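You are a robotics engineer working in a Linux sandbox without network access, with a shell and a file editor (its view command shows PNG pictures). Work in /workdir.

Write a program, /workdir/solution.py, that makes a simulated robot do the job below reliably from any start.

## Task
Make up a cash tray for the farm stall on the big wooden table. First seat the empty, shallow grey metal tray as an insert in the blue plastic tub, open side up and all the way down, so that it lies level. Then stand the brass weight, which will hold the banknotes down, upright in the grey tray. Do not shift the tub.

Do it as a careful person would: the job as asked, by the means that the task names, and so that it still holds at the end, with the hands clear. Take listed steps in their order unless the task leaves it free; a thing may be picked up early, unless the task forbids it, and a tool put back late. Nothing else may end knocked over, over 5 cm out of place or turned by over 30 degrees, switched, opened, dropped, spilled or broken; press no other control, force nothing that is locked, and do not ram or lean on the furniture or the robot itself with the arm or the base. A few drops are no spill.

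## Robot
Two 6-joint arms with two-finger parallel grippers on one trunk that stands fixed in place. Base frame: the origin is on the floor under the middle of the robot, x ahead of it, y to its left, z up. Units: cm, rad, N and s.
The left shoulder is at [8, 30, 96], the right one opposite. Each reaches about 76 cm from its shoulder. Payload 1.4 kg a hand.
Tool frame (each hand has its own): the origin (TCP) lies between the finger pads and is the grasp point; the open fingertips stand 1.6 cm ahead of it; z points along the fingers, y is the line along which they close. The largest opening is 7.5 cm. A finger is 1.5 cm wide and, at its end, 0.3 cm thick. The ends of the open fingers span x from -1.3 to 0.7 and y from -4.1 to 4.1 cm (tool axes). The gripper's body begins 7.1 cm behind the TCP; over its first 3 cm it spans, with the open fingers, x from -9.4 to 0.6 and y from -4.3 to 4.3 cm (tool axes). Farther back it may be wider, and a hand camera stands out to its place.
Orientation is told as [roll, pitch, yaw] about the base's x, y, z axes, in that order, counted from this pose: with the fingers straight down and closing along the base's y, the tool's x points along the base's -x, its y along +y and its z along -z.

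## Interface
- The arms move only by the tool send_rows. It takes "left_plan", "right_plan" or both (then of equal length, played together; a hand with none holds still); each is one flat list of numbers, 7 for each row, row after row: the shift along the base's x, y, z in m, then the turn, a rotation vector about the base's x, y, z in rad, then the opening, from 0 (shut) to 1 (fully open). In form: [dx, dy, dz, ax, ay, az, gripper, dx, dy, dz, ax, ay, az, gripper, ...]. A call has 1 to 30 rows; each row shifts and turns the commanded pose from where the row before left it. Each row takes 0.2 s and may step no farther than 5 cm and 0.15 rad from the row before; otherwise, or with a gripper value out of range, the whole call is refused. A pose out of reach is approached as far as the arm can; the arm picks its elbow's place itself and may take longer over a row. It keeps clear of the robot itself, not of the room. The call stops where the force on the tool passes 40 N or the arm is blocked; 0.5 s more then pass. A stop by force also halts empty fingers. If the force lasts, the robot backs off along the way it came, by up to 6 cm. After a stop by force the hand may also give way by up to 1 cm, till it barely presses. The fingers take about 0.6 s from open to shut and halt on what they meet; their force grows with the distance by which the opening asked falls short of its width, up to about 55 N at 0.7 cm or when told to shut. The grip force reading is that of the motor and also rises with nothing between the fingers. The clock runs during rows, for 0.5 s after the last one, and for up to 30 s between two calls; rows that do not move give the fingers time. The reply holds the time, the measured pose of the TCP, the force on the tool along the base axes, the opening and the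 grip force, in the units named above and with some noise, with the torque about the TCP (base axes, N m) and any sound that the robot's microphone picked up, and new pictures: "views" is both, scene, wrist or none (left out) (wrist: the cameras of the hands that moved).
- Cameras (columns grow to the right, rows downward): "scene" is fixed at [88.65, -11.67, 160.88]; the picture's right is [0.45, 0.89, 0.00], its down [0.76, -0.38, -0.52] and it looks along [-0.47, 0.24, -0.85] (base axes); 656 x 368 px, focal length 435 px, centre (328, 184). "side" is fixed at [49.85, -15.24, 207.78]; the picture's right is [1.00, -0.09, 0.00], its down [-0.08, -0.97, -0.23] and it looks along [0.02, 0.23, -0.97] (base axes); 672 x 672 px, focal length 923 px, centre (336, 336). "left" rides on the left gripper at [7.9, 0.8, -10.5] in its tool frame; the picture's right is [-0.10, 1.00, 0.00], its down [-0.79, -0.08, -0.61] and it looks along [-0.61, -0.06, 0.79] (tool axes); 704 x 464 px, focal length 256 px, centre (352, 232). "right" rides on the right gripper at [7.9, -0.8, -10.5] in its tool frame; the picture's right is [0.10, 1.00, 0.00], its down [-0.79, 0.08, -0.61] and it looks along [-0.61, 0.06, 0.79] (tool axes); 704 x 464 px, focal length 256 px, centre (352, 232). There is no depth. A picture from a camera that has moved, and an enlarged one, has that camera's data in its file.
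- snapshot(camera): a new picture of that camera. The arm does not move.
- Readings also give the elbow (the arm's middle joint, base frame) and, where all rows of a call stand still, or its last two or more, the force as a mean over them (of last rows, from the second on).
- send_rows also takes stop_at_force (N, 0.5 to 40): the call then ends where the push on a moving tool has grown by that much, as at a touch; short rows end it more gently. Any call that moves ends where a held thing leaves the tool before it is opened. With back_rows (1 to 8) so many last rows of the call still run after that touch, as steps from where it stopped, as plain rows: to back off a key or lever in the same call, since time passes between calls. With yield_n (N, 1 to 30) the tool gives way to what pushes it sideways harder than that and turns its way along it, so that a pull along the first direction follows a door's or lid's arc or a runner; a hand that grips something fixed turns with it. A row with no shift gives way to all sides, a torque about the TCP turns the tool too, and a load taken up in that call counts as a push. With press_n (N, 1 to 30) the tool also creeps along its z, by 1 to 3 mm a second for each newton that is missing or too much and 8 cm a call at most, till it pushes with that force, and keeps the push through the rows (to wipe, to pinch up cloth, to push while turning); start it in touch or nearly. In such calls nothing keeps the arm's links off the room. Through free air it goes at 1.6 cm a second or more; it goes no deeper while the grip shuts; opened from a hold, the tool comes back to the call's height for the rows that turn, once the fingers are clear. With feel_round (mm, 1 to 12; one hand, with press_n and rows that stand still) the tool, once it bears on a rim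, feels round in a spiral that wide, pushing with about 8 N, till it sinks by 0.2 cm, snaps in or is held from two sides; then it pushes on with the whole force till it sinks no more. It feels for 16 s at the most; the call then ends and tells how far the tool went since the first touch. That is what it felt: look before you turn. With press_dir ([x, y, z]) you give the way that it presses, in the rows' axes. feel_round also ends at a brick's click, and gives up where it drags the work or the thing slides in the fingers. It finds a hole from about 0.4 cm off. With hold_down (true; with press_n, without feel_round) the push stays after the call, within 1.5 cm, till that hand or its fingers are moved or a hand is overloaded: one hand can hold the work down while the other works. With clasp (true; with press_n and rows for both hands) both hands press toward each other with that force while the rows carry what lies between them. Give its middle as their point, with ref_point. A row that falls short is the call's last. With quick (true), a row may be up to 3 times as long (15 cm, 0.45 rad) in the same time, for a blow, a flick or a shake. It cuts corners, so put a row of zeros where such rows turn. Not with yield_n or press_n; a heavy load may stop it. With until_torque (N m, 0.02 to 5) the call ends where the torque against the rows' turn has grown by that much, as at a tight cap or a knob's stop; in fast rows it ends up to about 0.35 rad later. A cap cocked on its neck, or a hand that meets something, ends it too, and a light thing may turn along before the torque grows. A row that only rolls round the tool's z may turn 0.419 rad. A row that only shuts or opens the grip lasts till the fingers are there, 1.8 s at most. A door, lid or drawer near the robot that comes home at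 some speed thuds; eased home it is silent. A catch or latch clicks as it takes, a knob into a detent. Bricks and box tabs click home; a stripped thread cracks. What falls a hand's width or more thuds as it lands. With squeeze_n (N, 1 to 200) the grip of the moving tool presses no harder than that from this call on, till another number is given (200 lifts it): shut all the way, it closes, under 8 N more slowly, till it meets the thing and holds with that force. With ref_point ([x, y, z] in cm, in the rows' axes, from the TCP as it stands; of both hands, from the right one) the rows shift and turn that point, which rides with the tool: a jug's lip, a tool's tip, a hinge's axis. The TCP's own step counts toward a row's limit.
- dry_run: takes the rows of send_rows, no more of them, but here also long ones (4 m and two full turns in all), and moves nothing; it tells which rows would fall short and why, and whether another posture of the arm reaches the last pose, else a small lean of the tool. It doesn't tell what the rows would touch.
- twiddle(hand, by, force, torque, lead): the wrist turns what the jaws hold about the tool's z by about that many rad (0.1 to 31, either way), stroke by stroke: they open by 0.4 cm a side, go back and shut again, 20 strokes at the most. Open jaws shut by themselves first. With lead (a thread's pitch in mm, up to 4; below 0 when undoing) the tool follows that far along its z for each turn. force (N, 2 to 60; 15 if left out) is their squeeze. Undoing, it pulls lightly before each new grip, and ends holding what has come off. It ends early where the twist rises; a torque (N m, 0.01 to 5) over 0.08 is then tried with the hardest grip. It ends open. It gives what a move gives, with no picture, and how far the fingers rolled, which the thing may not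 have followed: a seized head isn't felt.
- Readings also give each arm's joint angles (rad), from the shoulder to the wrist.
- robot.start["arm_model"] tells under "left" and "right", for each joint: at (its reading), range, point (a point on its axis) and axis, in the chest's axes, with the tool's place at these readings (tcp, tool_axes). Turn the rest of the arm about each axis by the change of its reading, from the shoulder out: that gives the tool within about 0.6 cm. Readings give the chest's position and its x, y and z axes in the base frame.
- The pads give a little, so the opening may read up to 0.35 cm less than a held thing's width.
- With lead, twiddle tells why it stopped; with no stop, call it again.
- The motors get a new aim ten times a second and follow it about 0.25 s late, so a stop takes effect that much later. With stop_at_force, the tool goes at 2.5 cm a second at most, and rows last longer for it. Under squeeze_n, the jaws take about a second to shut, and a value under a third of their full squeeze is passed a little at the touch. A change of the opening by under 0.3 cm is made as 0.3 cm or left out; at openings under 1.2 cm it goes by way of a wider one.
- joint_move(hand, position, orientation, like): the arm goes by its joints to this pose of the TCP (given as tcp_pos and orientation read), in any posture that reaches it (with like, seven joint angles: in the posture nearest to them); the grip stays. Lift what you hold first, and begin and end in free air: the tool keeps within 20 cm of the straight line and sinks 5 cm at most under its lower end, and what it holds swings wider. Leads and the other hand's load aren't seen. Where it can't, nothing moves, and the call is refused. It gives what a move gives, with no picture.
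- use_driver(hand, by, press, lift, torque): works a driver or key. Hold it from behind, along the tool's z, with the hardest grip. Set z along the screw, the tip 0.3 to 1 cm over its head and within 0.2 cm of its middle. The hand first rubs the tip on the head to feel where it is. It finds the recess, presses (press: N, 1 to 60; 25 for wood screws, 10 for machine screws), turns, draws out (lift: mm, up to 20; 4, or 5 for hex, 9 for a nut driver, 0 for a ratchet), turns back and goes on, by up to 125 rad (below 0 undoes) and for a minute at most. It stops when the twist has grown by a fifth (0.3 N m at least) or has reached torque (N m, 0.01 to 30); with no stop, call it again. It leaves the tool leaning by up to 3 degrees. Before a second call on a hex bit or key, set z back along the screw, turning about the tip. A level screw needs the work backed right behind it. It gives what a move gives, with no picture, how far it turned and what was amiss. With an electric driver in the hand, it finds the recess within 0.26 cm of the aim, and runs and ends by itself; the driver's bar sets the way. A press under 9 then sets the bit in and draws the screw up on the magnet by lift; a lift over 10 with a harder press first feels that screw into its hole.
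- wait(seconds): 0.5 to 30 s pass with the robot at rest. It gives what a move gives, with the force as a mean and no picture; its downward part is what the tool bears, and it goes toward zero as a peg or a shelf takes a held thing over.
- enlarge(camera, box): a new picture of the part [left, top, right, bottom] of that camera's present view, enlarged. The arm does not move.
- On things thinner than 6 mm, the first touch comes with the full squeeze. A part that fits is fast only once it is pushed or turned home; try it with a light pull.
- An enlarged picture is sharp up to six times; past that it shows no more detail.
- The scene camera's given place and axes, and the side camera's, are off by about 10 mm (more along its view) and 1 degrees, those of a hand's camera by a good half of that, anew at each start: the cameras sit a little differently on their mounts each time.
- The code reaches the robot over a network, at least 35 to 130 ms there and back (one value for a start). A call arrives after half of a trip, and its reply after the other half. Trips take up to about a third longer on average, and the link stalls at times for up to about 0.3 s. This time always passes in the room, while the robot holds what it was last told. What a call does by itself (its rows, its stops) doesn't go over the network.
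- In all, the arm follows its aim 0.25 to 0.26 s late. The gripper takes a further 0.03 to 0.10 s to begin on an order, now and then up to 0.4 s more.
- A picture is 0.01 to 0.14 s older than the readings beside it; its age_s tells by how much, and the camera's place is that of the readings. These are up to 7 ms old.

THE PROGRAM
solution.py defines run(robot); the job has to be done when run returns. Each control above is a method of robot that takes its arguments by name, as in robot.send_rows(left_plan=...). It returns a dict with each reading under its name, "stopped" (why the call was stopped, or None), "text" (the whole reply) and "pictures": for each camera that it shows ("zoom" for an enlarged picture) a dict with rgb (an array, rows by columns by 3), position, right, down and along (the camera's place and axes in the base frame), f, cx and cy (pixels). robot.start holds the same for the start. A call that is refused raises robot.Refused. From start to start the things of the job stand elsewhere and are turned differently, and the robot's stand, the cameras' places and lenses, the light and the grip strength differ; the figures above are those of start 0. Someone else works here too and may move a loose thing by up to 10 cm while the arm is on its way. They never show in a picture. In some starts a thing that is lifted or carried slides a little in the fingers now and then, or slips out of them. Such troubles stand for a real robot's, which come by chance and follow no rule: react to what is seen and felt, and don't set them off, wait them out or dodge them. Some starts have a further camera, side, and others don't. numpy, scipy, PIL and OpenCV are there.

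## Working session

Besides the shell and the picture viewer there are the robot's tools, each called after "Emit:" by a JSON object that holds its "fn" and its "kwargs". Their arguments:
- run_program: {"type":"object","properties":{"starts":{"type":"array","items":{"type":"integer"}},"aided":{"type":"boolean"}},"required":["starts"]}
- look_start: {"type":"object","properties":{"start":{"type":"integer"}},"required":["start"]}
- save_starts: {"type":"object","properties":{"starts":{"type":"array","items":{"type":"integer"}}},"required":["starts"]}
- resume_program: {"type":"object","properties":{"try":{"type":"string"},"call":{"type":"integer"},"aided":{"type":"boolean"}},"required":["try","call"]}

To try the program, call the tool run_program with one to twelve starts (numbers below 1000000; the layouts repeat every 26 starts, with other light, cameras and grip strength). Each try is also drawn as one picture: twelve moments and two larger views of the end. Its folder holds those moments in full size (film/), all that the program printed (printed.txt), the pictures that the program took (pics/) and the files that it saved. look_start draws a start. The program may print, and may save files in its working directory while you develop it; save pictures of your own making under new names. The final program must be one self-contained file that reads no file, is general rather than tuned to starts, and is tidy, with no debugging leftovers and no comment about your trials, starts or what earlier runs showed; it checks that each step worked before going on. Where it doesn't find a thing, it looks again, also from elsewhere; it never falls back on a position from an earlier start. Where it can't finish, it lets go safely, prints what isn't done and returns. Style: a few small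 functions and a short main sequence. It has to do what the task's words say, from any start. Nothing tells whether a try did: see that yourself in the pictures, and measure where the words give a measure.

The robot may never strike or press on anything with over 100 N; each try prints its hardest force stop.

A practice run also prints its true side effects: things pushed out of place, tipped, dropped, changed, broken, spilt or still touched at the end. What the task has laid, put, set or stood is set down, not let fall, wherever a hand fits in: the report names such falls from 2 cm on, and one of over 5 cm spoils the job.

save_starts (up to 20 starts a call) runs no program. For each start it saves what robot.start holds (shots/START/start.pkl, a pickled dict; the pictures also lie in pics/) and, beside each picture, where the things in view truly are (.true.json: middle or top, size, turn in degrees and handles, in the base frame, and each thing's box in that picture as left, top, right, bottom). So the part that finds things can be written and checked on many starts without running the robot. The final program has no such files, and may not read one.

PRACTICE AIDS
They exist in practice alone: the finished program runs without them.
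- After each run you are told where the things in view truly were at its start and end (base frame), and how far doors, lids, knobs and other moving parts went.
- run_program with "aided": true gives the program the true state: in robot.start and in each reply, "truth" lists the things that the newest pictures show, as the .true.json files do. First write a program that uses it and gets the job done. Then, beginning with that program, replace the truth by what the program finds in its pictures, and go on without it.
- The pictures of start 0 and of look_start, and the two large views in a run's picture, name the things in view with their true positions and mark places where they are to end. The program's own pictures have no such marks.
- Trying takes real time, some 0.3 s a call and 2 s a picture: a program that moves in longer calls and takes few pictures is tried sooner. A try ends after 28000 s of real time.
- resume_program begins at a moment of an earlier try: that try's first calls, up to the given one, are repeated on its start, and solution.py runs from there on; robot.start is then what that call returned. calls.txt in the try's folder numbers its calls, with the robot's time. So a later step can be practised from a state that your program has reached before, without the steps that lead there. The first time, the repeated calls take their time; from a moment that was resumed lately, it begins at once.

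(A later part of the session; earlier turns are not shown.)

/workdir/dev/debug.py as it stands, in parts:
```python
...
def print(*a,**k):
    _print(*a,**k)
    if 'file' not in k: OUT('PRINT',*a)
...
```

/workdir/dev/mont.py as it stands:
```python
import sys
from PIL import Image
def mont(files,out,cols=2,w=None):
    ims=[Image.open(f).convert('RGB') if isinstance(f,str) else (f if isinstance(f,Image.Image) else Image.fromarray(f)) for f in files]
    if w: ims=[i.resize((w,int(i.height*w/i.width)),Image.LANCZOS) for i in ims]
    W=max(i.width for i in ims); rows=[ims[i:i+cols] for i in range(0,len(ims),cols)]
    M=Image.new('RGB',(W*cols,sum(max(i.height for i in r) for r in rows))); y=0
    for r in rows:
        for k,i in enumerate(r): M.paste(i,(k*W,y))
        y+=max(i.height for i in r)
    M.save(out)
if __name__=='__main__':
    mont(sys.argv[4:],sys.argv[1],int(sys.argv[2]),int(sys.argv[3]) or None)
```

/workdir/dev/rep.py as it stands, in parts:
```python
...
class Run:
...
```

Emit:
{"fn": "run_program", "kwargs": {"starts": [0,2,3,4,5,6,7,8,9,10,11,12], "aided": true}}

```text
start 0: the program ran to its end; ended at 139 s after 192 calls; force stops 0; side effects: weight is still touched; picture: runs/008_start0/film.png
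truly, at the start (base frame, cm): nut catch tray middle [58.9, 34.2, 81.0], turned 101.0 degrees; blue tray top [61.4, 13.9, 80.4], turned 54.0 degrees; 500 gram weight middle [66.1, -10.8, 83.0], turned -161.0 degrees; plastic tub middle [61.4, 13.9, 82.7], turned 54.0 degrees
truly, at the end (base frame, cm): nut catch tray middle [61.8, 14.6, 81.4], turned 144.0 degrees; blue tray top [61.3, 14.0, 80.4], turned 54.0 degrees; 500 gram weight middle [66.2, -10.9, 91.1], turned -160.0 degrees; empty jar middle [88.0, -10.0, 85.7], turned 90.0 degrees; empty jar middle [88.0, -21.0, 85.7], turned 90.0 degrees; plastic tub middle [61.3, 14.0, 82.7], turned 54.0 degrees; plum middle [81.5, 13.2, 82.2], turned 127.0 degrees; empty jar middle [88.0, -32.0, 85.7], turned 90.0 degrees; plum middle [86.8, 13.2, 82.2], turned 82.0 degrees; plum middle [81.5, 18.8, 82.2], turned -110.0 degrees; jar lid middle [100.0, -10.0, 80.4], turned 90.0 degrees; plum middle [92.4, 13.2, 82.4], turned 88.0 degrees; jar lid middle [100.0, -21.0, 80.4], turned 90.0 degrees; plum middle [87.1, 18.7, 82.3], turned -97.0 degrees; plum tray middle [87.0, 18.7, 81.7], turned 90.0 degrees; plum middle [81.4, 24.4, 82.3], turned -115.0 degrees
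no grasp brings the weight to its place; looking again
no grasp brings the weight to its place; looking again
no grasp brings the weight to its place; looking again
no grasp brings the weight to its place; looking again
no grasp brings the weight to its place; looking again
no grasp brings the weight to its place; looking again
no grasp brings the weight to its place; looking again
no grasp brings the weight to its place; looking again
not done: the weight could not be set in the tray

start 2: the program ran to its end; ended at 177 s after 240 calls; force stops 0; side effects: cracker tray is still touched; picture: runs/008_start2/film.png
truly, at the start (base frame, cm): nut catch tray middle [67.6, 28.7, 81.0], turned 73.0 degrees; blue tray top [59.6, 0.0, 80.4], turned -60.0 degrees; 500 gram weight middle [47.6, -18.8, 83.0], turned 108.0 degrees; plastic tub middle [59.6, 0.0, 82.7], turned -60.0 degrees
truly, at the end (base frame, cm): nut catch tray middle [59.5, -0.5, 88.0], turned 30.0 degrees; blue tray top [59.6, 0.0, 80.4], turned -60.0 degrees; 500 gram weight middle [47.6, -18.8, 83.0], turned 108.0 degrees; plastic tub middle [59.6, 0.0, 82.7], turned -60.0 degrees; plum middle [83.7, 5.1, 82.2], turned -110.0 degrees; plum middle [83.6, 10.7, 82.3], turned -115.0 degrees; plum middle [83.7, -0.5, 82.2], turned 127.0 degrees; walnut middle [83.5, 23.0, 82.1], turned 110.0 degrees; plum middle [89.3, 5.0, 82.3], turned -97.0 degrees; plum tray middle [89.2, 5.0, 81.7], turned 90.0 degrees; plum middle [89.0, -0.5, 82.2], turned 82.0 degrees; empty jar middle [83.0, -15.0, 85.7], turned 90.0 degrees; walnut middle [83.7, 27.6, 82.0], turned 57.0 degrees; walnut middle [88.8, 23.1, 82.2], turned 68.0 degrees; walnut middle [83.5, 32.2, 82.1], turned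 -108.0 degrees; walnut tray middle [86.2, 30.0, 81.7], turned 90.0 degrees
the tray is not where it was; looking again
the tray is not where it was; looking again
the tray is not where it was; looking again
the tray is not where it was; looking again
the tray is not where it was; looking again
the tray is not where it was; looking again
the tray is not where it was; looking again
the tray is not where it was; looking again
not done: the tray could not be set in the tub

start 3: the program ran to its end; ended at 54 s after 107 calls; force stops 0; side effects: cracker tray is still touched; picture: runs/008_start3/film.png
truly, at the start (base frame, cm): nut catch tray middle [62.5, 34.1, 81.0], turned 140.0 degrees; blue tray top [58.8, 3.9, 80.4], turned 125.0 degrees; 500 gram weight middle [55.8, -26.7, 83.0], turned -44.0 degrees; plastic tub middle [58.8, 3.9, 82.7], turned 125.0 degrees
truly, at the end (base frame, cm): nut catch tray middle [62.5, 34.1, 88.9], turned 140.0 degrees; blue tray top [58.8, 3.9, 80.4], turned 125.0 degrees; 500 gram weight middle [55.8, -26.7, 83.0], turned -44.0 degrees; walnut middle [81.3, 28.6, 82.1], turned 110.0 degrees; walnut middle [81.5, 33.2, 82.0], turned 57.0 degrees; plastic tub middle [58.8, 3.9, 82.7], turned 125.0 degrees; walnut middle [81.3, 37.8, 82.1], turned -108.0 degrees; plum middle [81.4, 16.3, 82.3], turned -115.0 degrees; walnut tray middle [84.0, 35.6, 81.7], turned 90.0 degrees; walnut middle [81.5, 42.9, 82.0], turned -28.0 degrees; walnut middle [86.6, 28.7, 82.2], turned 68.0 degrees; walnut middle [86.5, 33.3, 82.1], turned 165.0 degrees; plum middle [81.5, 10.7, 82.2], turned -110.0 degrees; walnut middle [86.6, 38.0, 82.1], turned 25.0 degrees; plum middle [87.2, 16.2, 82.2], turned 68.0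 degrees; walnut middle [86.6, 42.8, 82.1], turned -124.0 degrees
no grasp brings the tray to its place; looking again
no grasp brings the tray to its place; looking again
no grasp brings the tray to its place; looking again
no grasp brings the tray to its place; looking again
no grasp brings the tray to its place; looking again
no grasp brings the tray to its place; looking again
no grasp brings the tray to its place; looking again
no grasp brings the tray to its place; looking again
not done: the tray could not be set in the tub

start 4: the program ran to its end; ended at 300 s after 374 calls; force stops 0; side effects: none; picture: runs/008_start4/film.png
truly, at the start (base frame, cm): nut catch tray middle [64.0, 44.7, 81.0], turned -123.0 degrees; blue tray top [64.9, 12.5, 80.4], turned 108.0 degrees; 500 gram weight middle [58.6, -22.7, 83.0], turned 117.0 degrees
truly, at the end (base frame, cm): nut catch tray middle [65.0, 11.8, 81.4], turned -163.0 degrees; blue tray top [64.8, 12.4, 80.4], turned 107.0 degrees; 500 gram weight middle [64.7, 13.3, 83.8], turned -179.0 degrees
the tray slipped out of the fingers; looking again
the tray is not where it was; looking again
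the tray slipped out of the fingers; looking again
done

start 5: the program ran to its end; ended at 149 s after 181 calls; force stops 0; side effects: none; picture: runs/008_start5/film.png
truly, at the start (base frame, cm): nut catch tray middle [58.2, 38.5, 81.0], turned 18.0 degrees; blue tray top [54.4, 5.7, 80.4], turned -103.0 degrees; 500 gram weight middle [50.2, -20.4, 83.0], turned -30.0 degrees; plastic tub middle [54.4, 5.7, 82.7], turned -103.0 degrees
truly, at the end (base frame, cm): nut catch tray middle [54.5, 5.1, 81.4], turned -13.0 degrees; blue tray top [54.4, 5.7, 80.4], turned -103.0 degrees; 500 gram weight middle [53.3, 4.5, 83.8], turned -73.0 degrees
done

start 6: the program ran to its end; ended at 174 s after 215 calls; force stops 0; side effects: none; picture: runs/008_start6/film.png
truly, at the start (base frame, cm): nut catch tray middle [62.6, 32.5, 81.0], turned 30.0 degrees; blue tray top [61.5, 9.5, 80.4], turned -89.0 degrees; 500 gram weight middle [47.3, -16.0, 83.0], turned 11.0 degrees; plastic tub middle [61.5, 9.5, 82.7], turned -89.0 degrees
truly, at the end (base frame, cm): nut catch tray middle [61.8, 8.9, 81.4], turned 2.0 degrees; blue tray top [61.6, 9.4, 80.4], turned -89.0 degrees; 500 gram weight middle [61.9, 9.3, 83.8], turned 57.0 degrees
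the tray slipped out of the fingers; looking again
done

start 7: the program ran to its end; ended at 99 s after 128 calls; force stops 0; side effects: none; picture: runs/008_start7/film.png
truly, at the start (base frame, cm): nut catch tray middle [49.9, 26.4, 81.0], turned -2.0 degrees; blue tray top [58.8, 0.2, 80.4], turned -61.0 degrees; 500 gram weight middle [56.4, -20.8, 83.0], turned 81.0 degrees; plastic tub middle [58.8, 0.2, 82.7], turned -61.0 degrees
truly, at the end (base frame, cm): nut catch tray middle [55.3, 21.5, 81.0], turned -4.0 degrees; blue tray top [58.8, 0.2, 80.4], turned -61.0 degrees; 500 gram weight middle [56.4, -20.8, 83.0], turned 81.0 degrees; walnut middle [76.3, 37.1, 82.1], turned -108.0 degrees; walnut middle [76.5, 42.2, 82.0], turned -28.0 degrees; walnut middle [76.5, 32.5, 82.0], turned 57.0 degrees; walnut middle [76.3, 27.9, 82.1], turned 110.0 degrees; walnut tray middle [79.0, 34.9, 81.7], turned 90.0 degrees; walnut middle [81.6, 37.3, 82.1], turned 25.0 degrees; walnut middle [81.5, 32.6, 82.1], turned 165.0 degrees; walnut middle [81.6, 42.1, 82.1], turned -124.0 degrees; walnut middle [81.6, 28.0, 82.2], turned 68.0 degrees; roast pepper middle [77.3, 57.6, 81.8], turned 87.0 degrees; plum middle [76.4, 15.6, 82.3], turned -115.0 degrees; plastic tub middle [58.8, 0.2, 82.7], turned -61.0 degrees; plum middle [76.5, 10.0, 82.2], turned -110.0 degrees
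the tray slipped out of the fingers; looking again
the tray slipped out of the fingers; looking again
the fingers missed the tray; looking again
not done: the left arm cannot reach the pose

start 8: the program ran to its end; ended at 134 s after 165 calls; force stops 0; side effects: none; picture: runs/008_start8/film.png
truly, at the start (base frame, cm): nut catch tray middle [55.2, 31.4, 81.0], turned 143.0 degrees; blue tray top [58.1, 10.3, 80.4], turned -6.0 degrees; 500 gram weight middle [48.5, -14.4, 83.0], turned -120.0 degrees; plastic tub middle [58.1, 10.3, 82.7], turned -6.0 degrees
truly, at the end (base frame, cm): nut catch tray middle [58.7, 10.1, 81.4], turned 84.0 degrees; blue tray top [58.1, 10.3, 80.4], turned -6.0 degrees; 500 gram weight middle [59.0, 10.2, 83.8], turned -80.0 degrees
done

start 9: the program ran to its end; ended at 147 s after 176 calls; force stops 0; side effects: none; picture: runs/008_start9/film.png
truly, at the start (base frame, cm): nut catch tray middle [57.7, 26.0, 81.0], turned 155.0 degrees; blue tray top [55.4, 2.6, 80.4], turned 176.0 degrees; 500 gram weight middle [56.7, -23.7, 83.0], turned -128.0 degrees; plastic tub middle [55.4, 2.6, 82.7], turned 176.0 degrees
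truly, at the end (base frame, cm): nut catch tray middle [56.1, 2.7, 81.4], turned 86.0 degrees; blue tray top [55.4, 2.6, 80.4], turned 176.0 degrees; 500 gram weight middle [54.6, 2.7, 83.8], turned -120.0 degrees
done

start 10: the program ran to its end; ended at 153 s after 181 calls; force stops 0; side effects: none; picture: runs/008_start10/film.png
truly, at the start (base frame, cm): nut catch tray middle [58.5, 30.0, 81.0], turned 142.0 degrees; blue tray top [57.9, 6.8, 80.4], turned 24.0 degrees; 500 gram weight middle [53.0, -8.4, 83.0], turned -8.0 degrees; plastic tub middle [57.9, 6.8, 82.7], turned 24.0 degrees
truly, at the end (base frame, cm): nut catch tray middle [58.5, 6.9, 81.4], turned 114.0 degrees; blue tray top [58.0, 6.7, 80.4], turned 24.0 degrees; 500 gram weight middle [55.8, 5.5, 83.8], turned -30.0 degrees
done

start 11: the program ran to its end; ended at 55 s after 114 calls; force stops 0; side effects: cracker tray is still touched; picture: runs/008_start11/film.png
truly, at the start (base frame, cm): nut catch tray middle [61.0, 15.4, 81.0], turned -154.0 degrees; blue tray top [58.8, -12.7, 80.4], turned 92.0 degrees; 500 gram weight middle [57.8, -37.7, 83.0], turned -55.0 degrees; plastic tub middle [58.8, -12.7, 82.7], turned 92.0 degrees
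truly, at the end (base frame, cm): nut catch tray middle [61.5, 15.4, 89.1], turned -154.0 degrees; blue tray top [58.8, -12.7, 80.4], turned 92.0 degrees; 500 gram weight middle [57.8, -37.7, 83.0], turned -55.0 degrees; walnut middle [77.5, 23.0, 82.1], turned 110.0 degrees; walnut middle [77.7, 27.6, 82.0], turned 57.0 degrees; walnut middle [77.5, 32.2, 82.1], turned -108.0 degrees; plum middle [77.6, 10.7, 82.3], turned -115.0 degrees; walnut tray middle [80.2, 30.0, 81.7], turned 90.0 degrees; walnut middle [82.8, 23.1, 82.2], turned 68.0 degrees; walnut middle [77.7, 37.3, 82.0], turned -28.0 degrees; walnut middle [82.7, 27.7, 82.1], turned 165.0 degrees; plum middle [77.7, 5.1, 82.2], turned -110.0 degrees; walnut middle [82.8, 32.4, 82.1], turned 25.0 degrees; plum middle [83.4, 10.6, 82.2], turned 68.0 degrees; walnut middle [82.8, 37.2, 82.1], turned -124.0 degrees; plum middle [77.7, -0.5, 82.2], turned 127.0 degrees
no grasp brings the tray to its place; looking again
no grasp brings the tray to its place; looking again
no grasp brings the tray to its place; looking again
no grasp brings the tray to its place; looking again
no grasp brings the tray to its place; looking again
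no grasp brings the tray to its place; looking again
no grasp brings the tray to its place; looking again
no grasp brings the tray to its place; looking again
not done: the tray could not be set in the tub

start 12: the program ran to its end; ended at 48 s after 107 calls; force stops 0; side effects: cracker tray is still touched; picture: runs/008_start12/film.png
truly, at the start (base frame, cm): nut catch tray middle [60.9, 20.0, 81.0], turned 33.0 degrees; blue tray top [57.8, -11.9, 80.4], turned 168.0 degrees; 500 gram weight middle [54.1, -30.2, 83.0], turned 66.0 degrees; plastic tub middle [57.8, -11.9, 82.7], turned 168.0 degrees
truly, at the end (base frame, cm): nut catch tray middle [60.8, 20.3, 89.1], turned 33.0 degrees; blue tray top [57.8, -11.9, 80.4], turned 168.0 degrees; 500 gram weight middle [54.1, -30.2, 83.0], turned 66.0 degrees; walnut middle [76.3, 23.3, 82.1], turned 110.0 degrees; plum middle [76.4, 11.0, 82.3], turned -115.0 degrees; walnut middle [76.5, 27.9, 82.0], turned 57.0 degrees; plum middle [76.5, 5.4, 82.2], turned -110.0 degrees; walnut middle [81.6, 23.4, 82.2], turned 68.0 degrees; walnut tray middle [79.0, 30.3, 81.7], turned 90.0 degrees; plum middle [76.5, -0.2, 82.2], turned 127.0 degrees; plum middle [82.2, 10.9, 82.2], turned 68.0 degrees; walnut middle [81.5, 28.0, 82.1], turned 165.0 degrees; plum middle [82.1, 5.3, 82.3], turned -97.0 degrees; plum tray middle [82.0, 5.3, 81.7], turned 90.0 degrees; plastic tub middle [57.8, -11.9, 82.7], turned 168.0 degrees; walnut middle [81.6, 32.7, 82.1], turned 25.0 degrees
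no grasp brings the tray to its place; looking again
no grasp brings the tray to its place; looking again
no grasp brings the tray to its place; looking again
no grasp brings the tray to its place; looking again
no grasp brings the tray to its place; looking again
no grasp brings the tray to its place; looking again
no grasp brings the tray to its place; looking again
no grasp brings the tray to its place; looking again
not done: the tray could not be set in the tub
```

```bash
cd /workdir; grep -vE "^   move" runs/008_start7/out.txt | cut -c1-190 | head -60; echo; grep -E "PLAN|LOOK|grasp|PRINT" runs/008_start2/out.txt | cut -c1-170 | head -40
```

```text
FIND call 6 tub [58.40 -0.58 80.00] yaw 118.4 tilt 0.0 | err [-0.40 -0.78 0.00] yaw -0.6 T tilt None
FIND call 8 tray [49.24 26.71 80.00] yaw 88.5 tilt 0.0 | err [-0.66 0.31 0.00] yaw 0.5 T tilt 0
FIND call 10 weight [56.14 -20.09 80.00] yaw -0.1 tilt 0.0 | err [-0.26 0.71 -0.05] yaw -81.1 T tilt 0
CAL tub:0.86/0.86/0.85/0.00/0.79/0.80 tray:0.56/0.00/0.79/0.73/0.00/0.00 weight:0.00/0.00/0.00/0.00/0.68/0.72
      tub [58.31 -0.07 79.98] yaw 119.0 tilt 0.2 | err [-0.49 -0.27 -0.02] yaw -0.0 T tilt None
      tray [49.61 25.95 80.02] yaw 88.1 tilt 0.0 | err [-0.29 -0.46 0.02] yaw 0.1 T tilt 0
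      weight [55.90 -20.90 80.01] yaw -0.1 tilt 0.0 | err [-0.50 -0.10 -0.04] yaw -81.1 T tilt 0
PLAN tray call 16 left tcp [7.3 0.0 2.1] r=44.0 yaw,lean,tilt=[-6 45 0] m=22.8 -> rest [-0.7 0.0 0.4] tip 0 cpu 0.0
 SURVEY left 24.0 mount [0.21 0.42 0.23][0.1 0.1 -0.2] hand [-0.15 0.06 -0.11][-2.0 3.7 2.2] tub:0.69 tray:0.79 weight:0.21
 LOOK 0 call 26 t=18.9 cpu 0.6 left tub:0.87/0.00/0.72 tray:0.79/0.71/0.77 hand+[-0.10 -0.63 -0.57][-0.4 -0.4 0.4] w=3.25
      tub [58.34 -0.09 79.98] yaw 119.1 tilt 0.1 | err [-0.46 -0.29 -0.02] yaw 0.1 T tilt None
      tray [49.60 25.94 80.03] yaw 88.1 tilt 0.1 | err [-0.30 -0.46 0.03] yaw 0.1 T tilt 0
 LOOK 1 call 31 t=21.8 cpu 0.6 left tub:0.87/0.00/0.67 tray:0.79/0.70/0.66 hand+[-0.10 0.19 0.18][0.6 -0.3 -0.2] w=3.25
      tub [58.33 -0.11 79.99] yaw 119.0 tilt 0.1 | err [-0.47 -0.31 -0.01] yaw -0.0 T tilt None
      tray [49.61 25.94 80.02] yaw 88.0 tilt 0.1 | err [-0.29 -0.46 0.02] yaw 0.0 T tilt 0
 LOOK 2 call 37 t=25.4 cpu 0.5 left tub:0.87/0.00/0.72 tray:0.79/0.69/0.70 hand+[-0.05 -0.28 -0.01][-0.1 -0.6 1.0] w=3.25
      tub [58.33 -0.10 79.99] yaw 119.0 tilt 0.1 | err [-0.47 -0.30 -0.01] yaw -0.0 T tilt None
      tray [49.62 25.93 80.03] yaw 87.9 tilt 0.1 | err [-0.28 -0.47 0.03] yaw -0.1 T tilt 0
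   grip 0 -> 0.27 drift [0.00 0.03 0.00][0.0 -0.0 0.2] at z=82.00
 LOOK 3 call 52 t=36.4 cpu 0.6 left tub:0.85/0.00/0.76 tray:0.81/0.76/0.60 hand+[-0.02 -0.10 -0.22][0.0 0.6 -0.5] w=0.27
      tub [58.30 -0.11 79.99] yaw 119.1 tilt 0.1 | err [-0.50 -0.31 -0.01] yaw 0.1 T tilt None
      tray [49.63 26.02 83.41] yaw 87.6 tilt 1.7 | err [-0.28 -0.51 0.01] yaw -0.4 T tilt 2
      grasp [-0.21 -0.02 -0.20][1.1 1.6 -0.0]
   STOPPED stopped in row 5 (left hand): the held thing left the tool; the commanded pose is now the measured one
PRINT the tray slipped out of the fingers; looking again
   grip 0.9 -> 0.99 drift [0.00 -0.03 0.00][0.0 0.0 0.0] at z=90.19
FIND call 61 tub [58.28 -0.20 80.00] yaw 118.8 tilt 0.0 | err [-0.52 -0.40 0.00] yaw -0.2 T tilt None
FIND call 63 tray [49.75 27.35 80.00] yaw 85.3 tilt 0.0 | err [-0.25 -0.55 0.00] yaw -0.7 T tilt 0
FIND call 65 weight [56.01 -20.94 80.00] yaw -0.1 tilt 0.0 | err [-0.39 -0.14 -0.05] yaw -81.1 T tilt 0
PLAN tray call 65 left tcp [7.3 0.0 2.1] r=44.6 yaw,lean,tilt=[-11 45 0] m=22.3 -> rest [-0.7 0.0 0.4] tip 0 cpu 0.0
 LOOK 4 call 70 t=53.1 cpu 0.4 left tray:0.76/0.70/0.80 hand+[0.24 0.42 0.29][-0.1 0.8 0.1] w=3.21
      tray [49.71 27.42 80.02] yaw 85.4 tilt 0.0 | err [-0.29 -0.48 0.02] yaw -0.6 T tilt 0
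 LOOK 5 call 76 t=56.8 cpu 0.4 left tray:0.77/0.71/0.67 hand+[-0.11 -0.10 -0.08][1.0 3.1 0.5] w=3.21
      tray [49.72 27.41 80.04] yaw 85.3 tilt 0.0 | err [-0.28 -0.49 0.04] yaw -0.7 T tilt 0
 LOOK 6 call 81 t=59.2 cpu 0.4 left tray:0.77/0.71/0.71 hand+[0.66 -0.56 0.06][-0.9 -5.5 0.9] w=3.21
      tray [49.72 27.40 80.04] yaw 85.3 tilt 0.0 | err [-0.28 -0.50 0.04] yaw -0.7 T tilt 0
   grip 0 -> 0.27 drift [0.05 -0.05 0.06][-0.2 -0.1 0.2] at z=81.87
 LOOK 7 call 92 t=67.5 cpu 0.4 left tray:0.77/0.76/0.58 hand+[-0.44 0.18 -0.17][-0.6 0.9 -1.1] w=0.27
      tray [49.72 27.89 83.22] yaw 84.1 tilt 1.8 | err [-0.29 -0.54 0.02] yaw 0.1 T tilt 2
      grasp [-0.27 0.57 -0.34][1.6 2.3 0.3]
   STOPPED stopped in row 5 (left hand): the held thing left the tool; the commanded pose is now the measured one
PRINT the tray slipped out of the fingers; looking again
   grip 0.9 -> 0.99 drift [0.01 -0.03 0.01][0.0 0.0 0.0] at z=90.13
FIND call 101 tub [58.28 -0.20 80.00] yaw 118.8 tilt 0.0 | err [-0.52 -0.40 0.00] yaw -0.2 T tilt None
FIND call 103 tray [49.76 29.31 80.00] yaw 86.3 tilt 0.0 | err [-0.24 -0.59 0.00] yaw 0.3 T tilt 0
FIND call 105 weight [56.05 -20.95 80.00] yaw -0.1 tilt 0.0 | err [-0.35 -0.15 -0.05] yaw -81.1 T tilt 0
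PLAN tray call 105 left tcp [7.3 0.0 2.1] r=44.7 yaw,lean,tilt=[-12 45 0] m=21.9 -> rest [-0.7 0.0 0.4] tip 0 cpu 0.0
 LOOK 8 call 110 t=83.2 cpu 0.3 left tray:0.78/0.71/0.80 hand+[0.00 0.55 0.49][0.8 1.8 -0.2] w=3.21
      tray [49.73 29.39 80.02] yaw 86.3 tilt 0.0 | err [-0.27 -0.51 0.02] yaw 0.3 T tilt 0
 LOOK 9 call 114 t=85.4 cpu 0.8 left tray:0.15/0.02/0.49 hand+[1.55 0.22 -0.77][1.7 -0.0 2.1] w=3.21
      tray [50.44 29.31 80.01] yaw 88.7 tilt 0.0 | err [-4.86 7.81 0.01] yaw 2.7 T tilt 0
 LOOK 10 call 120 t=89.0 cpu 0.9 left tray:0.17/0.01/0.51 hand+[1.17 0.01 0.16][-0.9 -3.3 0.1] w=3.21
      tray [50.48 29.42 80.00] yaw 89.4 tilt 0.1 | err [-4.82 7.92 0.00] yaw 3.4 T tilt 0
   grip 0 -> 0.0 drift [0.03 -0.05 0.00][-0.0 -0.0 -0.1] at z=82.06
PRINT the fingers missed the tray; looking again
   grip 0.9 -> 0.99 drift [0.00 0.00 0.01][0.0 0.0 0.0] at z=82.07
PRINT not done: the left arm cannot reach the pose
END clock 98.9 calls 128

PLAN tray call 16 left tcp [7.3 0.0 2.1] r=54.3 yaw,lean,tilt=[72 45 -5] m=3.6 -> rest [-0.7 -0.0 0.4] tip 0 cpu 0.0
 LOOK 0 call 26 t=20.4 cpu 0.4 left tray:0.74/0.70/0.66 hand+[-0.45 -0.31 -0.42][4.7 -0.0 -0.7] w=3.23
 LOOK 1 call 32 t=23.7 cpu 0.4 left tray:0.71/0.67/0.61 hand+[0.16 -0.09 -0.21][0.9 0.2 0.6] w=3.23
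 LOOK 2 call 38 t=26.9 cpu 0.4 left tray:0.71/0.72/0.58 hand+[-0.51 -0.05 -0.19][-0.5 -0.5 0.5] w=3.23
 LOOK 3 call 52 t=37.1 cpu 0.9 left tray:0.78/0.75/0.55 hand+[-0.46 -0.29 0.08][0.4 0.7 -0.6] w=0.27
      grasp [1.01 0.33 0.05][0.5 -4.8 -0.5]
 LOOK 4 call 58 t=41.6 cpu 0.3 left tray:0.81/0.68/0.63 hand+[0.56 -0.48 0.12][0.0 -0.1 0.9] w=0.27
      grasp [0.14 0.49 0.11][0.4 -5.2 0.6]
PLAN tray call 58 left tcp [7.5 0.5 2.2] r=53.9 yaw,lean,tilt=[73 45 -0] m=0.7 -> rest [-0.7 -0.0 0.4] tip 0 cpu 0.0 r=55.4 yaw,lean,tilt=[57 45 0] m=5.4
 LOOK 5 call 64 t=46.9 cpu 2.4 left tub:0.79/0.83/0.72 tray:0.71/0.59/0.52 weight:0.74/0.62/0.00 hand+[0.07 1.01 -0.13][-0.1 2.6 0.7] w=0.27
      grasp [-0.04 0.71 0.22][0.1 -5.8 0.6]
 LOOK 6 call 70 t=51.9 cpu 0.7 left tub:0.79/0.91/0.78 tray:0.73/0.68/0.56 weight:0.74/0.62/0.00 hand+[0.05 -0.00 -0.16][-0.2 -0.0 -0.1] w=0.27
      grasp [-0.04 0.67 0.15][1.0 -5.7 0.7]
 LOOK 7 call 76 t=55.9 cpu 2.3 left tub:0.82/0.91/0.65 tray:0.73/0.63/0.43 weight:0.74/0.62/0.00 hand+[-0.01 -0.21 0.01][0.7 0.2 0.5] w=0.27
      grasp [-0.06 0.60 0.07][0.9 -6.5 1.4]
 LOOK 8 call 80 t=59.6 cpu 0.9 left tub:0.84/0.92/0.75 tray:0.64/0.75/0.57 weight:0.75/0.46/0.00 hand+[0.07 0.17 -0.14][-1.1 -1.3 -0.9] w=0.27
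      grasp [0.07 0.40 0.12][0.8 -6.2 0.4]
 LOOK 9 call 86 t=63.3 cpu 1.9 left tub:0.85/0.91/0.79 tray:0.82/0.76/0.00 weight:0.72/0.45/0.00 hand+[0.00 -0.00 0.03][0.0 0.0 0.1] w=0.27
      grasp [0.07 0.40 0.12][0.8 -6.2 0.4]
PRINT the tray is not where it was; looking again
PLAN tray call 92 left tcp [7.4 0.4 2.2] r=55.5 yaw,lean,tilt=[56 44 1] m=4.8 -> rest [-0.7 0.0 0.4] tip 0 cpu 0.0 r=55.3 yaw,lean,tilt=[57 44 1] m=4.9
 LOOK 10 call 98 t=71.4 cpu 2.3 left tray:0.73/0.56/0.54 tub:0.79/0.85/0.61 weight:0.72/0.61/0.00 hand+[0.12 0.19 -0.09][-1.0 4.3 1.1] w=0.27
      grasp [-0.02 0.57 -0.16][4.5 -5.7 1.4]
 LOOK 11 call 104 t=76.7 cpu 2.4 left tray:0.72/0.61/0.39 tub:0.81/0.92/0.65 weight:0.74/0.61/0.00 hand+[0.01 0.00 -0.01][0.0 -0.0 0.0] w=0.27
      grasp [-0.02 0.57 -0.16][4.5 -5.7 1.4]
PRINT the tray is not where it was; looking again
PLAN tray call 111 left tcp [7.3 0.6 1.9] r=55.5 yaw,lean,tilt=[58 41 1] m=4.2 -> rest [-0.7 0.0 0.4] tip 0 cpu 0.0 r=55.4 yaw,lean,tilt=[58 41 1] m=5.6
 LOOK 12 call 117 t=85.0 cpu 2.4 left tray:0.72/0.62/0.50 tub:0.77/0.90/0.65 weight:0.74/0.61/0.00 hand+[-0.09 -0.06 0.04][1.4 -2.1 -0.0] w=0.27
      grasp [-0.05 0.59 0.07][2.1 -6.2 1.3]
 LOOK 13 call 122 t=89.3 cpu 2.6 left tray:0.72/0.61/0.40 tub:0.80/0.91/0.63 weight:0.72/0.61/0.00 hand+[-0.02 -0.01 -0.04][-0.0 -0.0 -0.0] w=0.27
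      grasp [-0.05 0.59 0.07][2.1 -6.2 1.3]
PRINT the tray is not where it was; looking again
PLAN tray call 129 left tcp [7.3 0.6 2.1] r=55.4 yaw,lean,tilt=[58 43 1] m=4.0 -> rest [-0.7 0.0 0.4] tip 0 cpu 0.0 r=55.3 yaw,lean,tilt=[58 43 1] m=5.5
 LOOK 14 call 135 t=98.0 cpu 2.4 left tray:0.71/0.62/0.50 tub:0.77/0.91/0.62 weight:0.73/0.61/0.00 hand+[0.09 -0.05 -0.16][0.5 0.4 -0.1] w=0.27
      grasp [-0.08 0.45 0.00][2.4 -6.4 1.4]
 LOOK 15 call 141 t=103.1 cpu 2.5 left tray:0.72/0.49/0.55 tub:0.80/0.92/0.72 weight:0.74/0.62/0.00 hand+[-0.35 -0.31 0.44][-1.8 -0.9 -0.6] w=0.27
      grasp [-0.05 1.20 0.01][3.6 -4.9 0.7]
 LOOK 16 call 145 t=106.6 cpu 2.4 left tray:0.72/0.60/0.38 tub:0.82/0.92/0.63 weight:0.71/0.59/0.00 hand+[-0.03 -0.00 -0.05][-0.0 0.1 -0.0] w=0.27
      grasp [-0.05 1.20 0.01][3.6 -4.9 0.7]
PRINT the tray is not where it was; looking again
```

```bash
cd /workdir; for s in 4 6; do echo == $s; grep -E "PLAN|PRINT|STOP|grip|FIND" runs/008_start$s/out.txt | cut -c1-170; done
```

```text
== 4
FIND call 7 tub [64.12 12.53 80.00] yaw 107.8 tilt 0.0 | err [-0.78 0.03 0.00] yaw -0.2 T tilt None
FIND call 9 tray [62.98 44.80 80.00] yaw 146.3 tilt 0.0 | err [-1.02 0.10 0.00] yaw -0.7 T tilt 0
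FIND call 11 weight [57.79 -22.67 80.00] yaw -0.1 tilt 0.0 | err [-0.81 0.03 -0.05] yaw 62.9 T tilt 0
PLAN tray call 17 left tcp [7.3 0.0 2.1] r=54.1 yaw,lean,tilt=[37 40 0] m=8.4 -> rest [-0.7 -0.0 0.4] tip 0 cpu 0.0
   grip 0 -> 0.23 drift [0.01 -0.06 -0.00][-0.0 -0.2 -0.1] at z=82.08
PLAN tray call 57 left tcp [7.3 0.2 2.1] r=54.1 yaw,lean,tilt=[37 40 -0] m=4.9 -> rest [-0.7 -0.0 0.4] tip 0 cpu 0.0 r=56.8 yaw,lean,tilt=[29 40 -1] m=5.8
   STOPPED stopped in row 4 (left hand): the held thing left the tool; the commanded pose is now the measured one
PRINT the tray slipped out of the fingers; looking again
   grip 0.9 -> 1.01 drift [0.00 0.02 0.00][0.0 0.0 0.0] at z=91.42
FIND call 66 tub [63.87 12.54 80.00] yaw 107.8 tilt 0.0 | err [-1.03 0.04 0.00] yaw -0.2 T tilt None
FIND call 68 tray [62.00 43.59 80.00] yaw 148.7 tilt 0.0 | err [-0.90 -0.11 0.00] yaw -0.3 T tilt 0
FIND call 70 weight [57.54 -22.59 80.00] yaw 0.5 tilt 0.0 | err [-1.06 0.11 -0.05] yaw 63.5 T tilt 0
PLAN tray call 70 left tcp [7.3 0.0 2.1] r=52.7 yaw,lean,tilt=[39 40 0] m=8.2 -> rest [-0.7 0.0 0.4] tip 0 cpu 0.0
PRINT the tray is not where it was; looking again
FIND call 87 tub [63.87 12.54 80.00] yaw 107.8 tilt 0.0 | err [-1.03 0.04 0.00] yaw -0.2 T tilt None
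FIND call 89 tray [60.64 35.43 80.00] yaw 148.3 tilt 0.0 | err [-0.96 -0.07 0.00] yaw 0.3 T tilt 0
FIND call 91 weight [57.55 -22.59 80.00] yaw 0.5 tilt 0.0 | err [-1.05 0.11 -0.05] yaw 63.5 T tilt 0
PLAN tray call 91 left tcp [7.3 0.0 2.1] r=49.3 yaw,lean,tilt=[47 40 0] m=10.5 -> rest [-0.7 0.0 0.4] tip 0 cpu 0.0
   grip 0 -> 0.23 drift [-0.01 -0.04 0.02][-0.1 -0.1 0.0] at z=82.03
   STOPPED stopped in row 3 (left hand): the held thing left the tool; the commanded pose is now the measured one
PRINT the tray slipped out of the fingers; looking again
   grip 0.9 -> 1.01 drift [-0.09 0.07 -0.09][-0.0 0.2 0.1] at z=86.05
FIND call 124 tub [63.87 12.54 80.00] yaw 107.8 tilt 0.0 | err [-1.03 0.04 0.00] yaw -0.2 T tilt None
FIND call 126 tray [60.66 35.73 80.00] yaw 148.1 tilt 0.0 | err [-0.94 -0.07 0.00] yaw 0.1 T tilt 0
FIND call 128 weight [57.55 -22.59 80.00] yaw 0.5 tilt 0.0 | err [-1.05 0.11 -0.05] yaw 63.5 T tilt 0
PLAN tray call 128 left tcp [7.3 0.0 2.1] r=49.4 yaw,lean,tilt=[47 40 0] m=10.5 -> rest [-0.7 -0.0 0.4] tip 0 cpu 0.0
   grip 0 -> 0.23 drift [0.05 0.01 0.05][-0.2 0.0 0.1] at z=82.08
PLAN tray call 162 left tcp [7.3 0.2 2.4] r=49.5 yaw,lean,tilt=[47 39 -1] m=7.4 -> rest [-0.7 0.0 0.4] tip 0 cpu 0.0 r=56.8 yaw,lean,tilt=[29 38 -1] m=5.2
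   grip 0.9 -> 0.82 drift [-0.08 -0.01 -0.20][-0.0 -0.0 -0.1] at z=82.70
PLAN weight call 206 right tcp [0.0 0.0 2.4] r=52.1 yaw,lean,tilt=[-8 40 0] m=12.7 -> rest [-12.5 10.1 -0.4] tip 0 cpu 0.5
   grip 0 -> 4.17 drift [-0.08 0.05 -0.10][-0.1 0.1 -0.1] at z=82.24
PLAN weight call 251 right tcp [-0.0 -0.0 2.2] r=52.0 yaw,lean,tilt=[-8 40 -0] m=7.8 -> rest [-15.3 10.9 -0.4] tip 0 cpu 0.2 r=57.3 yaw,lean,tilt=[-1 40 -0] m=5.0
   grip 7.5 -> 7.49 drift [-0.08 -0.01 -0.02][-0.1 0.1 0.1] at z=81.46
PLAN weight call 297 left tcp [0.0 0.0 2.4] r=63.2 yaw,lean,tilt=[0 50 0] m=4.5 -> rest [0.0 0.0 0.4] tip 0 cpu 0.1
   grip 0 -> 4.21 drift [0.01 0.04 -0.03][-0.0 0.1 0.1] at z=81.78
PLAN weight call 339 left tcp [-0.0 0.1 1.7] r=63.1 yaw,lean,tilt=[0 49 -1] m=2.3 -> rest [1.5 0.0 0.3] tip 0 cpu 0.0 r=59.8 yaw,lean,tilt=[27 49 -1] m=5.5
   grip 5.8 -> 5.81 drift [-0.02 -0.04 -0.03][-0.0 -0.1 0.1] at z=82.33
PRINT done
== 6
FIND call 6 tub [61.29 10.49 80.00] yaw 91.3 tilt 0.0 | err [-0.21 0.99 0.00] yaw 0.3 T tilt None
FIND call 8 tray [62.34 33.28 80.00] yaw 120.7 tilt 0.0 | err [-0.26 0.78 0.00] yaw 0.7 T tilt 0
FIND call 10 weight [47.23 -14.92 80.00] yaw -0.3 tilt 0.0 | err [-0.07 1.08 -0.05] yaw -11.3 T tilt 0
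PLAN tray call 16 left tcp [7.3 0.0 2.2] r=53.0 yaw,lean,tilt=[21 35 0] m=9.2 -> rest [-0.7 0.0 0.4] tip 0 cpu 0.0
   grip 0 -> 0.25 drift [0.22 0.00 0.00][-0.1 -0.6 0.4] at z=83.19
   STOPPED stopped in row 4 (left hand): the held thing left the tool; the commanded pose is now the measured one
PRINT the tray slipped out of the fingers; looking again
   grip 0.9 -> 1.01 drift [0.00 -0.01 0.01][0.0 0.0 0.0] at z=89.06
FIND call 62 tub [61.03 9.53 80.00] yaw 91.6 tilt 0.0 | err [-0.47 0.03 0.00] yaw 0.6 T tilt None
FIND call 64 tray [62.19 32.91 80.00] yaw 118.6 tilt 0.0 | err [-0.61 -0.29 0.00] yaw 0.6 T tilt 0
FIND call 66 weight [47.05 -16.03 80.00] yaw -0.1 tilt 0.0 | err [-0.25 -0.03 -0.05] yaw -11.1 T tilt 0
PLAN tray call 66 left tcp [7.3 0.0 2.2] r=53.5 yaw,lean,tilt=[18 35 0] m=9.7 -> rest [-0.7 -0.0 0.4] tip 0 cpu 0.0
   grip 0 -> 0.25 drift [0.08 0.05 0.03][-0.0 -0.4 0.0] at z=82.12
PLAN tray call 103 left tcp [7.2 -0.5 2.0] r=54.0 yaw,lean,tilt=[17 34 -1] m=7.3 -> rest [-0.7 0.0 0.4] tip 0 cpu 0.0 r=57.0 yaw,lean,tilt=[15 32 -2] m=6.1
   grip 0.9 -> 0.86 drift [-0.19 0.03 -0.29][0.0 0.3 -0.0] at z=82.60
PLAN weight call 135 left tcp [0.0 0.0 2.4] r=61.7 yaw,lean,tilt=[0 45 0] m=5.6 -> rest [-0.0 0.0 0.3] tip 0 cpu 0.1
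   grip 0 -> 4.22 drift [0.03 -0.02 0.01][0.1 -0.1 0.1] at z=82.24
PLAN weight call 173 left tcp [0.0 -0.0 2.2] r=61.9 yaw,lean,tilt=[0 45 0] m=3.6 -> rest [-0.0 0.0 0.3] tip 0 cpu 0.0 r=59.2 yaw,lean,tilt=[17 45 0] m=8.0
   grip 5.8 -> 5.82 drift [0.14 -0.06 0.01][-0.2 -0.3 -0.0] at z=83.43
PRINT done
```

```bash
cd /workdir; cat > dev/calls.py <<'E'
from rep import *
r=Run(sys.argv[1]); a,b=int(sys.argv[2]),int(sys.argv[3])
for i,(k,kw,rep) in enumerate(r.log):
    if a<=i<b:
        if k=='send_rows':
            arm='left' if 'left_plan' in kw else 'right'; P=np.reshape(kw[arm+'_plan'],(-1,7))
            print(i,rep['clock'],arm,len(P),(P[:,:3].sum(0)*100).round(2),np.degrees(P[:,3:6].sum(0)).round(1),'->',rep[arm+'_tcp_pos'],'open',rep[arm+'_opening'],rep[arm+'_finger_force'],rep[arm+'_force'],(rep['stopped'] or '')[:30],rep.get('sound',''))
        else:
            t=[x for x in rep.get('truth',[]) if x['name'] in('nut catch tray','500 gram weight')]
            print(i,k,kw['camera'],[(x['centre'],x['yaw'],x['tilt']) for x in t])
E
python3 dev/calls.py runs/008_start7 36 56; python3 dev/calls.py runs/008_start7 80 95; python3 dev/calls.py runs/008_start4 52 60; python3 dev/calls.py runs/008_start4 108 120; python3 - <<'E'
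import sys; sys.path.insert(0,'dev')
from rep import *
r=Run('runs/008_start7'); print(r.log[52][2]['text'])
E
R=runs/008_start7; python3 dev/mont.py m.png 1 1600 $R/look02.jpg $R/look03.jpg $R/look09.jpg
```

```text
36 snapshot left [([49.9, 26.4, 81.0], -2.0, 0), ([56.4, -20.8, 83.0], 81.0, 0)]
37 27.1 left 1 [-0.11  0.19 -0.07] [ 0.1  1.2 -1. ] -> [50.24, 33.91, 82.66] open 3.25 0.0 [-6.8, -0.4, 1.4]  
38 27.8 left 1 [0.08 0.12 0.15] [ 0.4  0.1 -0.6] -> [50.29, 33.87, 82.68] open 3.25 0.0 [-3.2, -1.1, 0.3]  
39 28.6 left 1 [0.03 0.16 0.13] [ 0.1 -0.2  0.3] -> [50.31, 33.94, 82.71] open 3.25 0.0 [0.6, 1.0, -0.4]  
40 29.8 left 2 [0. 0. 0.] [0. 0. 0.] -> [50.31, 33.97, 82.71] open 0.27 50.0 [-0.7, -0.2, 0.3]  
41 30.6 left 1 [0. 0. 1.] [ 0.  0. -0.] -> [50.17, 33.96, 82.87] open 0.27 50.1 [0.8, -0.5, -2.5]  
42 31.4 left 1 [0.14 0.01 0.84] [ 0.  -0.5 -0. ] -> [49.91, 33.93, 83.18] open 0.27 50.3 [2.1, 0.0, -2.8]  
43 32.1 left 1 [0.4  0.04 0.53] [-0.  -1.2  0. ] -> [49.85, 34.04, 83.38] open 0.27 49.8 [0.5, 0.0, -4.0]  
44 32.9 left 1 [ 0.46 -0.07  0.33] [-0.1 -1.2  0. ] -> [50.12, 34.04, 83.6] open 0.27 50.2 [-1.7, -0.6, -3.6]  
45 33.7 left 1 [ 0.19 -0.07  0.11] [-0.2 -0.6  0. ] -> [50.3, 34.0, 83.76] open 0.27 49.9 [0.7, 0.5, -2.9]  
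46 34.9 left 3 [ 0.01 -0.03  2.45] [-0.3 -0.1  0.1] -> [50.54, 33.99, 86.45] open 0.27 49.6 [-0.3, -0.3, -4.3]  
47 35.6 left 1 [-0.23 -0.02 -0.24] [-0.2  0.8  0. ] -> [50.49, 34.06, 86.45] open 0.27 49.5 [2.7, -0.2, -2.6]  
48 36.4 left 1 [-0.18 -0.09 -0.24] [-0.1  0.3 -0.1] -> [50.38, 33.95, 86.4] open 0.27 50.3 [1.0, 0.3, -2.6]  
49 enlarge scene [([49.9, 26.5, 84.4], -2.0, 2), ([56.4, -20.8, 83.0], 81.0, 0)]
50 enlarge side [([49.9, 26.5, 84.4], -2.0, 2), ([56.4, -20.8, 83.0], 81.0, 0)]
51 snapshot left [([49.9, 26.5, 84.4], -2.0, 2), ([56.4, -20.8, 83.0], 81.0, 0)]
52 39.6 left 5 [-0.03 -0.03  4.4 ] [-1.6  0.5  0.3] -> [50.95, 33.71, 91.18] open 0.0 33.5 [0.0, 0.0, -0.9] stopped in row 5 (left hand):  
53 40.8 left 2 [0. 0. 0.] [0. 0. 0.] -> [50.95, 33.68, 91.18] open 0.99 0.0 [0.2, -0.5, 0.1]  
54 41.8 left 2 [-0.    0.03  1.5 ] [ 0.  0. -0.] -> [50.54, 33.65, 91.84] open 0.99 0.2 [0.1, 0.6, -3.1]  
55 42.5 left 1 [0.41 0.06 0.84] [ 0.1 -1.  -0. ] -> [51.04, 33.71, 92.74] open 0.99 0.1 [-1.6, -0.1, -3.6]  
80 snapshot left [([50.0, 27.9, 81.0], -4.0, 0), ([56.4, -20.8, 83.0], 81.0, 0)]
81 61.2 left 4 [-0.75  0.55 -0.12] [ 1.2  5.8 -0.9] -> [49.85, 35.87, 82.59] open 3.21 0.0 [-1.1, -2.0, 1.2]  
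82 62.0 left 1 [0.2  0.04 0.43] [0.3 0.3 0.1] -> [49.72, 35.91, 82.61] open 3.21 0.0 [-2.3, -0.3, -0.8]  
83 62.7 left 1 [ 0.33 -0.    0.41] [ 0.1 -0.9 -0.3] -> [49.85, 35.98, 82.73] open 3.21 0.0 [0.6, -0.4, -1.7]  
84 63.9 left 2 [0. 0. 0.] [0. 0. 0.] -> [49.9, 35.93, 82.79] open 0.27 49.8 [1.0, -0.6, -0.8]  
85 64.7 left 1 [0. 0. 1.] [-0.  0. -0.] -> [49.41, 35.89, 83.07] open 0.27 50.3 [0.8, -1.1, -4.4]  
86 65.5 left 1 [0.49 0.04 0.72] [-0.  -1.1  0.1] -> [49.62, 36.0, 83.51] open 0.27 50.1 [2.4, 0.1, -3.6]  
87 66.3 left 1 [ 0.28 -0.07  0.28] [-0.1 -1.   0.1] -> [49.87, 36.03, 83.7] open 0.27 49.9 [1.5, 0.7, -3.5]  
88 67.5 left 3 [ 0.03 -0.1   2.59] [-0.2 -0.3  0.1] -> [50.03, 35.94, 86.22] open 0.27 49.8 [-0.4, 0.1, -5.0]  
89 enlarge scene [([50.0, 28.4, 84.2], -6.0, 2), ([56.4, -20.8, 83.0], 81.0, 0)]
90 enlarge side [([50.0, 28.4, 84.2], -6.0, 2), ([56.4, -20.8, 83.0], 81.0, 0)]
91 snapshot left [([50.0, 28.4, 84.2], -6.0, 2), ([56.4, -20.8, 83.0], 81.0, 0)]
92 69.9 left 5 [-0.13 -0.44  4.58] [-1.7  0.8  1.2] -> [50.6, 35.75, 91.32] open 0.0 38.5 [-0.6, 0.4, 0.3] stopped in row 5 (left hand):  
93 70.9 left 2 [0. 0. 0.] [0. 0. 0.] -> [50.61, 35.72, 91.33] open 0.99 0.1 [-0.6, 0.1, -0.6]  
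94 71.9 left 2 [-0.01  0.03  1.49] [-0.  0. -0.] -> [50.4, 35.68, 92.04] open 0.99 0.0 [0.3, -0.7, -2.9]  
52 38.9 left 1 [0.1  0.07 0.27] [-0.4 -0.6  0.1] -> [58.1, 48.83, 90.14] open 0.23 58.2 [2.2, 0.2, -2.3]  
53 39.7 left 1 [0.07 0.07 0.14] [ 0.1 -0.2 -0. ] -> [58.18, 48.89, 90.28] open 0.23 57.8 [-0.8, -1.0, -4.9]  
54 enlarge scene [([64.1, 44.6, 88.9], -123.0, 1), ([58.6, -22.7, 83.0], 117.0, 0)]
55 enlarge side [([64.1, 44.6, 88.9], -123.0, 1), ([58.6, -22.7, 83.0], 117.0, 0)]
56 snapshot left [([64.1, 44.6, 88.9], -123.0, 1), ([58.6, -22.7, 83.0], 117.0, 0)]
57 42.2 left 16 [  4.8  -29.81  -0.11] [  0.3  -0.4 -39.1] -> [61.22, 43.01, 91.52] open 0.0 44.8 [-0.3, 0.1, -0.8] stopped in row 4 (left hand):  
58 43.4 left 2 [0. 0. 0.] [0. 0. 0.] -> [61.22, 43.03, 91.52] open 1.01 0.2 [0.3, 0.5, -0.1]  
59 44.4 left 2 [-0.   -0.02  1.5 ] [-0.  0. -0.] -> [61.15, 43.0, 92.63] open 1.01 0.1 [-6.8, -0.7, -3.7]  
108 81.9 left 2 [0. 0. 0.] [0. 0. 0.] -> [55.64, 39.45, 82.15] open 0.23 58.1 [-4.9, 0.5, 1.2]  
109 82.7 left 1 [0. 0. 1.] [-0.  0. -0.] -> [55.54, 39.42, 82.29] open 0.23 58.8 [-4.2, 0.9, -1.6]  
110 83.5 left 1 [0.1  0.03 0.86] [ 0.  -0.3  0. ] -> [55.32, 39.44, 82.62] open 0.23 58.1 [-3.2, -0.2, -2.2]  
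111 84.2 left 1 [0.32 0.01 0.53] [ 0.1 -1.5 -0. ] -> [55.31, 39.43, 82.69] open 0.23 58.0 [3.6, -0.3, -2.1]  
112 85.0 left 1 [0.33 0.02 0.46] [ 0.2 -1.5 -0. ] -> [55.21, 39.42, 82.72] open 0.23 57.6 [5.4, 0.1, -2.1]  
113 85.8 left 1 [0.43 0.03 0.43] [ 0.1 -0.9 -0.1] -> [55.27, 39.44, 82.82] open 0.23 57.9 [-0.2, -0.4, -4.2]  
114 86.8 left 1 [0.37 0.01 0.33] [ 0.1 -0.7 -0.1] -> [55.62, 39.47, 83.18] open 0.23 58.0 [0.4, 0.4, -3.3]  
115 88.2 left 3 [ 0.02 -0.02  2.47] [0.  0.1 0.1] -> [56.58, 39.48, 86.26] open 0.0 44.4 [0.9, 0.1, -1.2] stopped in row 3 (left hand):  
116 89.4 left 2 [0. 0. 0.] [0. 0. 0.] -> [56.49, 39.55, 86.17] open 1.01 0.0 [-0.1, 0.3, 0.0]  
117 90.4 left 2 [ 0.09 -0.07  1.59] [ 0.  -0.2 -0.1] -> [56.42, 39.54, 86.83] open 1.01 0.0 [-1.9, 0.8, -2.6]  
118 91.2 left 1 [ 0.16 -0.06  0.93] [ 0.  -1.  -0.1] -> [56.65, 39.43, 87.92] open 1.01 0.0 [0.4, 1.1, -1.6]  
119 93.0 left 6 [-0.07  0.05  5.84] [-0.   0.2 -0. ] -> [56.67, 39.52, 93.55] open 1.01 0.0 [-1.7, 0.6, -2.1]  
clock: 39.6
left_tcp_pos: [50.95, 33.71, 91.18]
left_orientation: [0.051, -0.838, -0.1]
left_force: [0.0, 0.0, -0.9]
left_wrist_torque: [-0.01, 0.03, 0.0]
left_opening: 0.0
left_finger_force: 33.5
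left_joint angles: [-0.106, 0.216, 0.0, 2.056, 0.035, 1.468, -0.138]
left_elbow: [13.59, 30.8, 121.8]
right_tcp_pos: [21.97, -43.01, 100.97]
right_orientation: [0.0, 0.002, 0.0]
right_force: [0.0, -0.5, 0.2]
right_wrist_torque: [-0.01, -0.01, -0.01]
right_opening: 7.5
right_finger_force: 0.1
right_joint angles: [-0.567, -0.11, 0.0, 1.812, 1.442, 1.573, -0.567]
right_elbow: [5.29, -29.49, 122.21]
left joints allow a turn about the tool's z of: [1.92, -2.269]
chest position: [-0.0, -0.0, 96.0]
chest axes: [[1.0, 0.0, 0.0], [0.0, 1.0, 0.0], [0.0, 0.0, 1.0]]
stopped in row 5 (left hand): the held thing left the tool; the commanded pose is now the measured one
```

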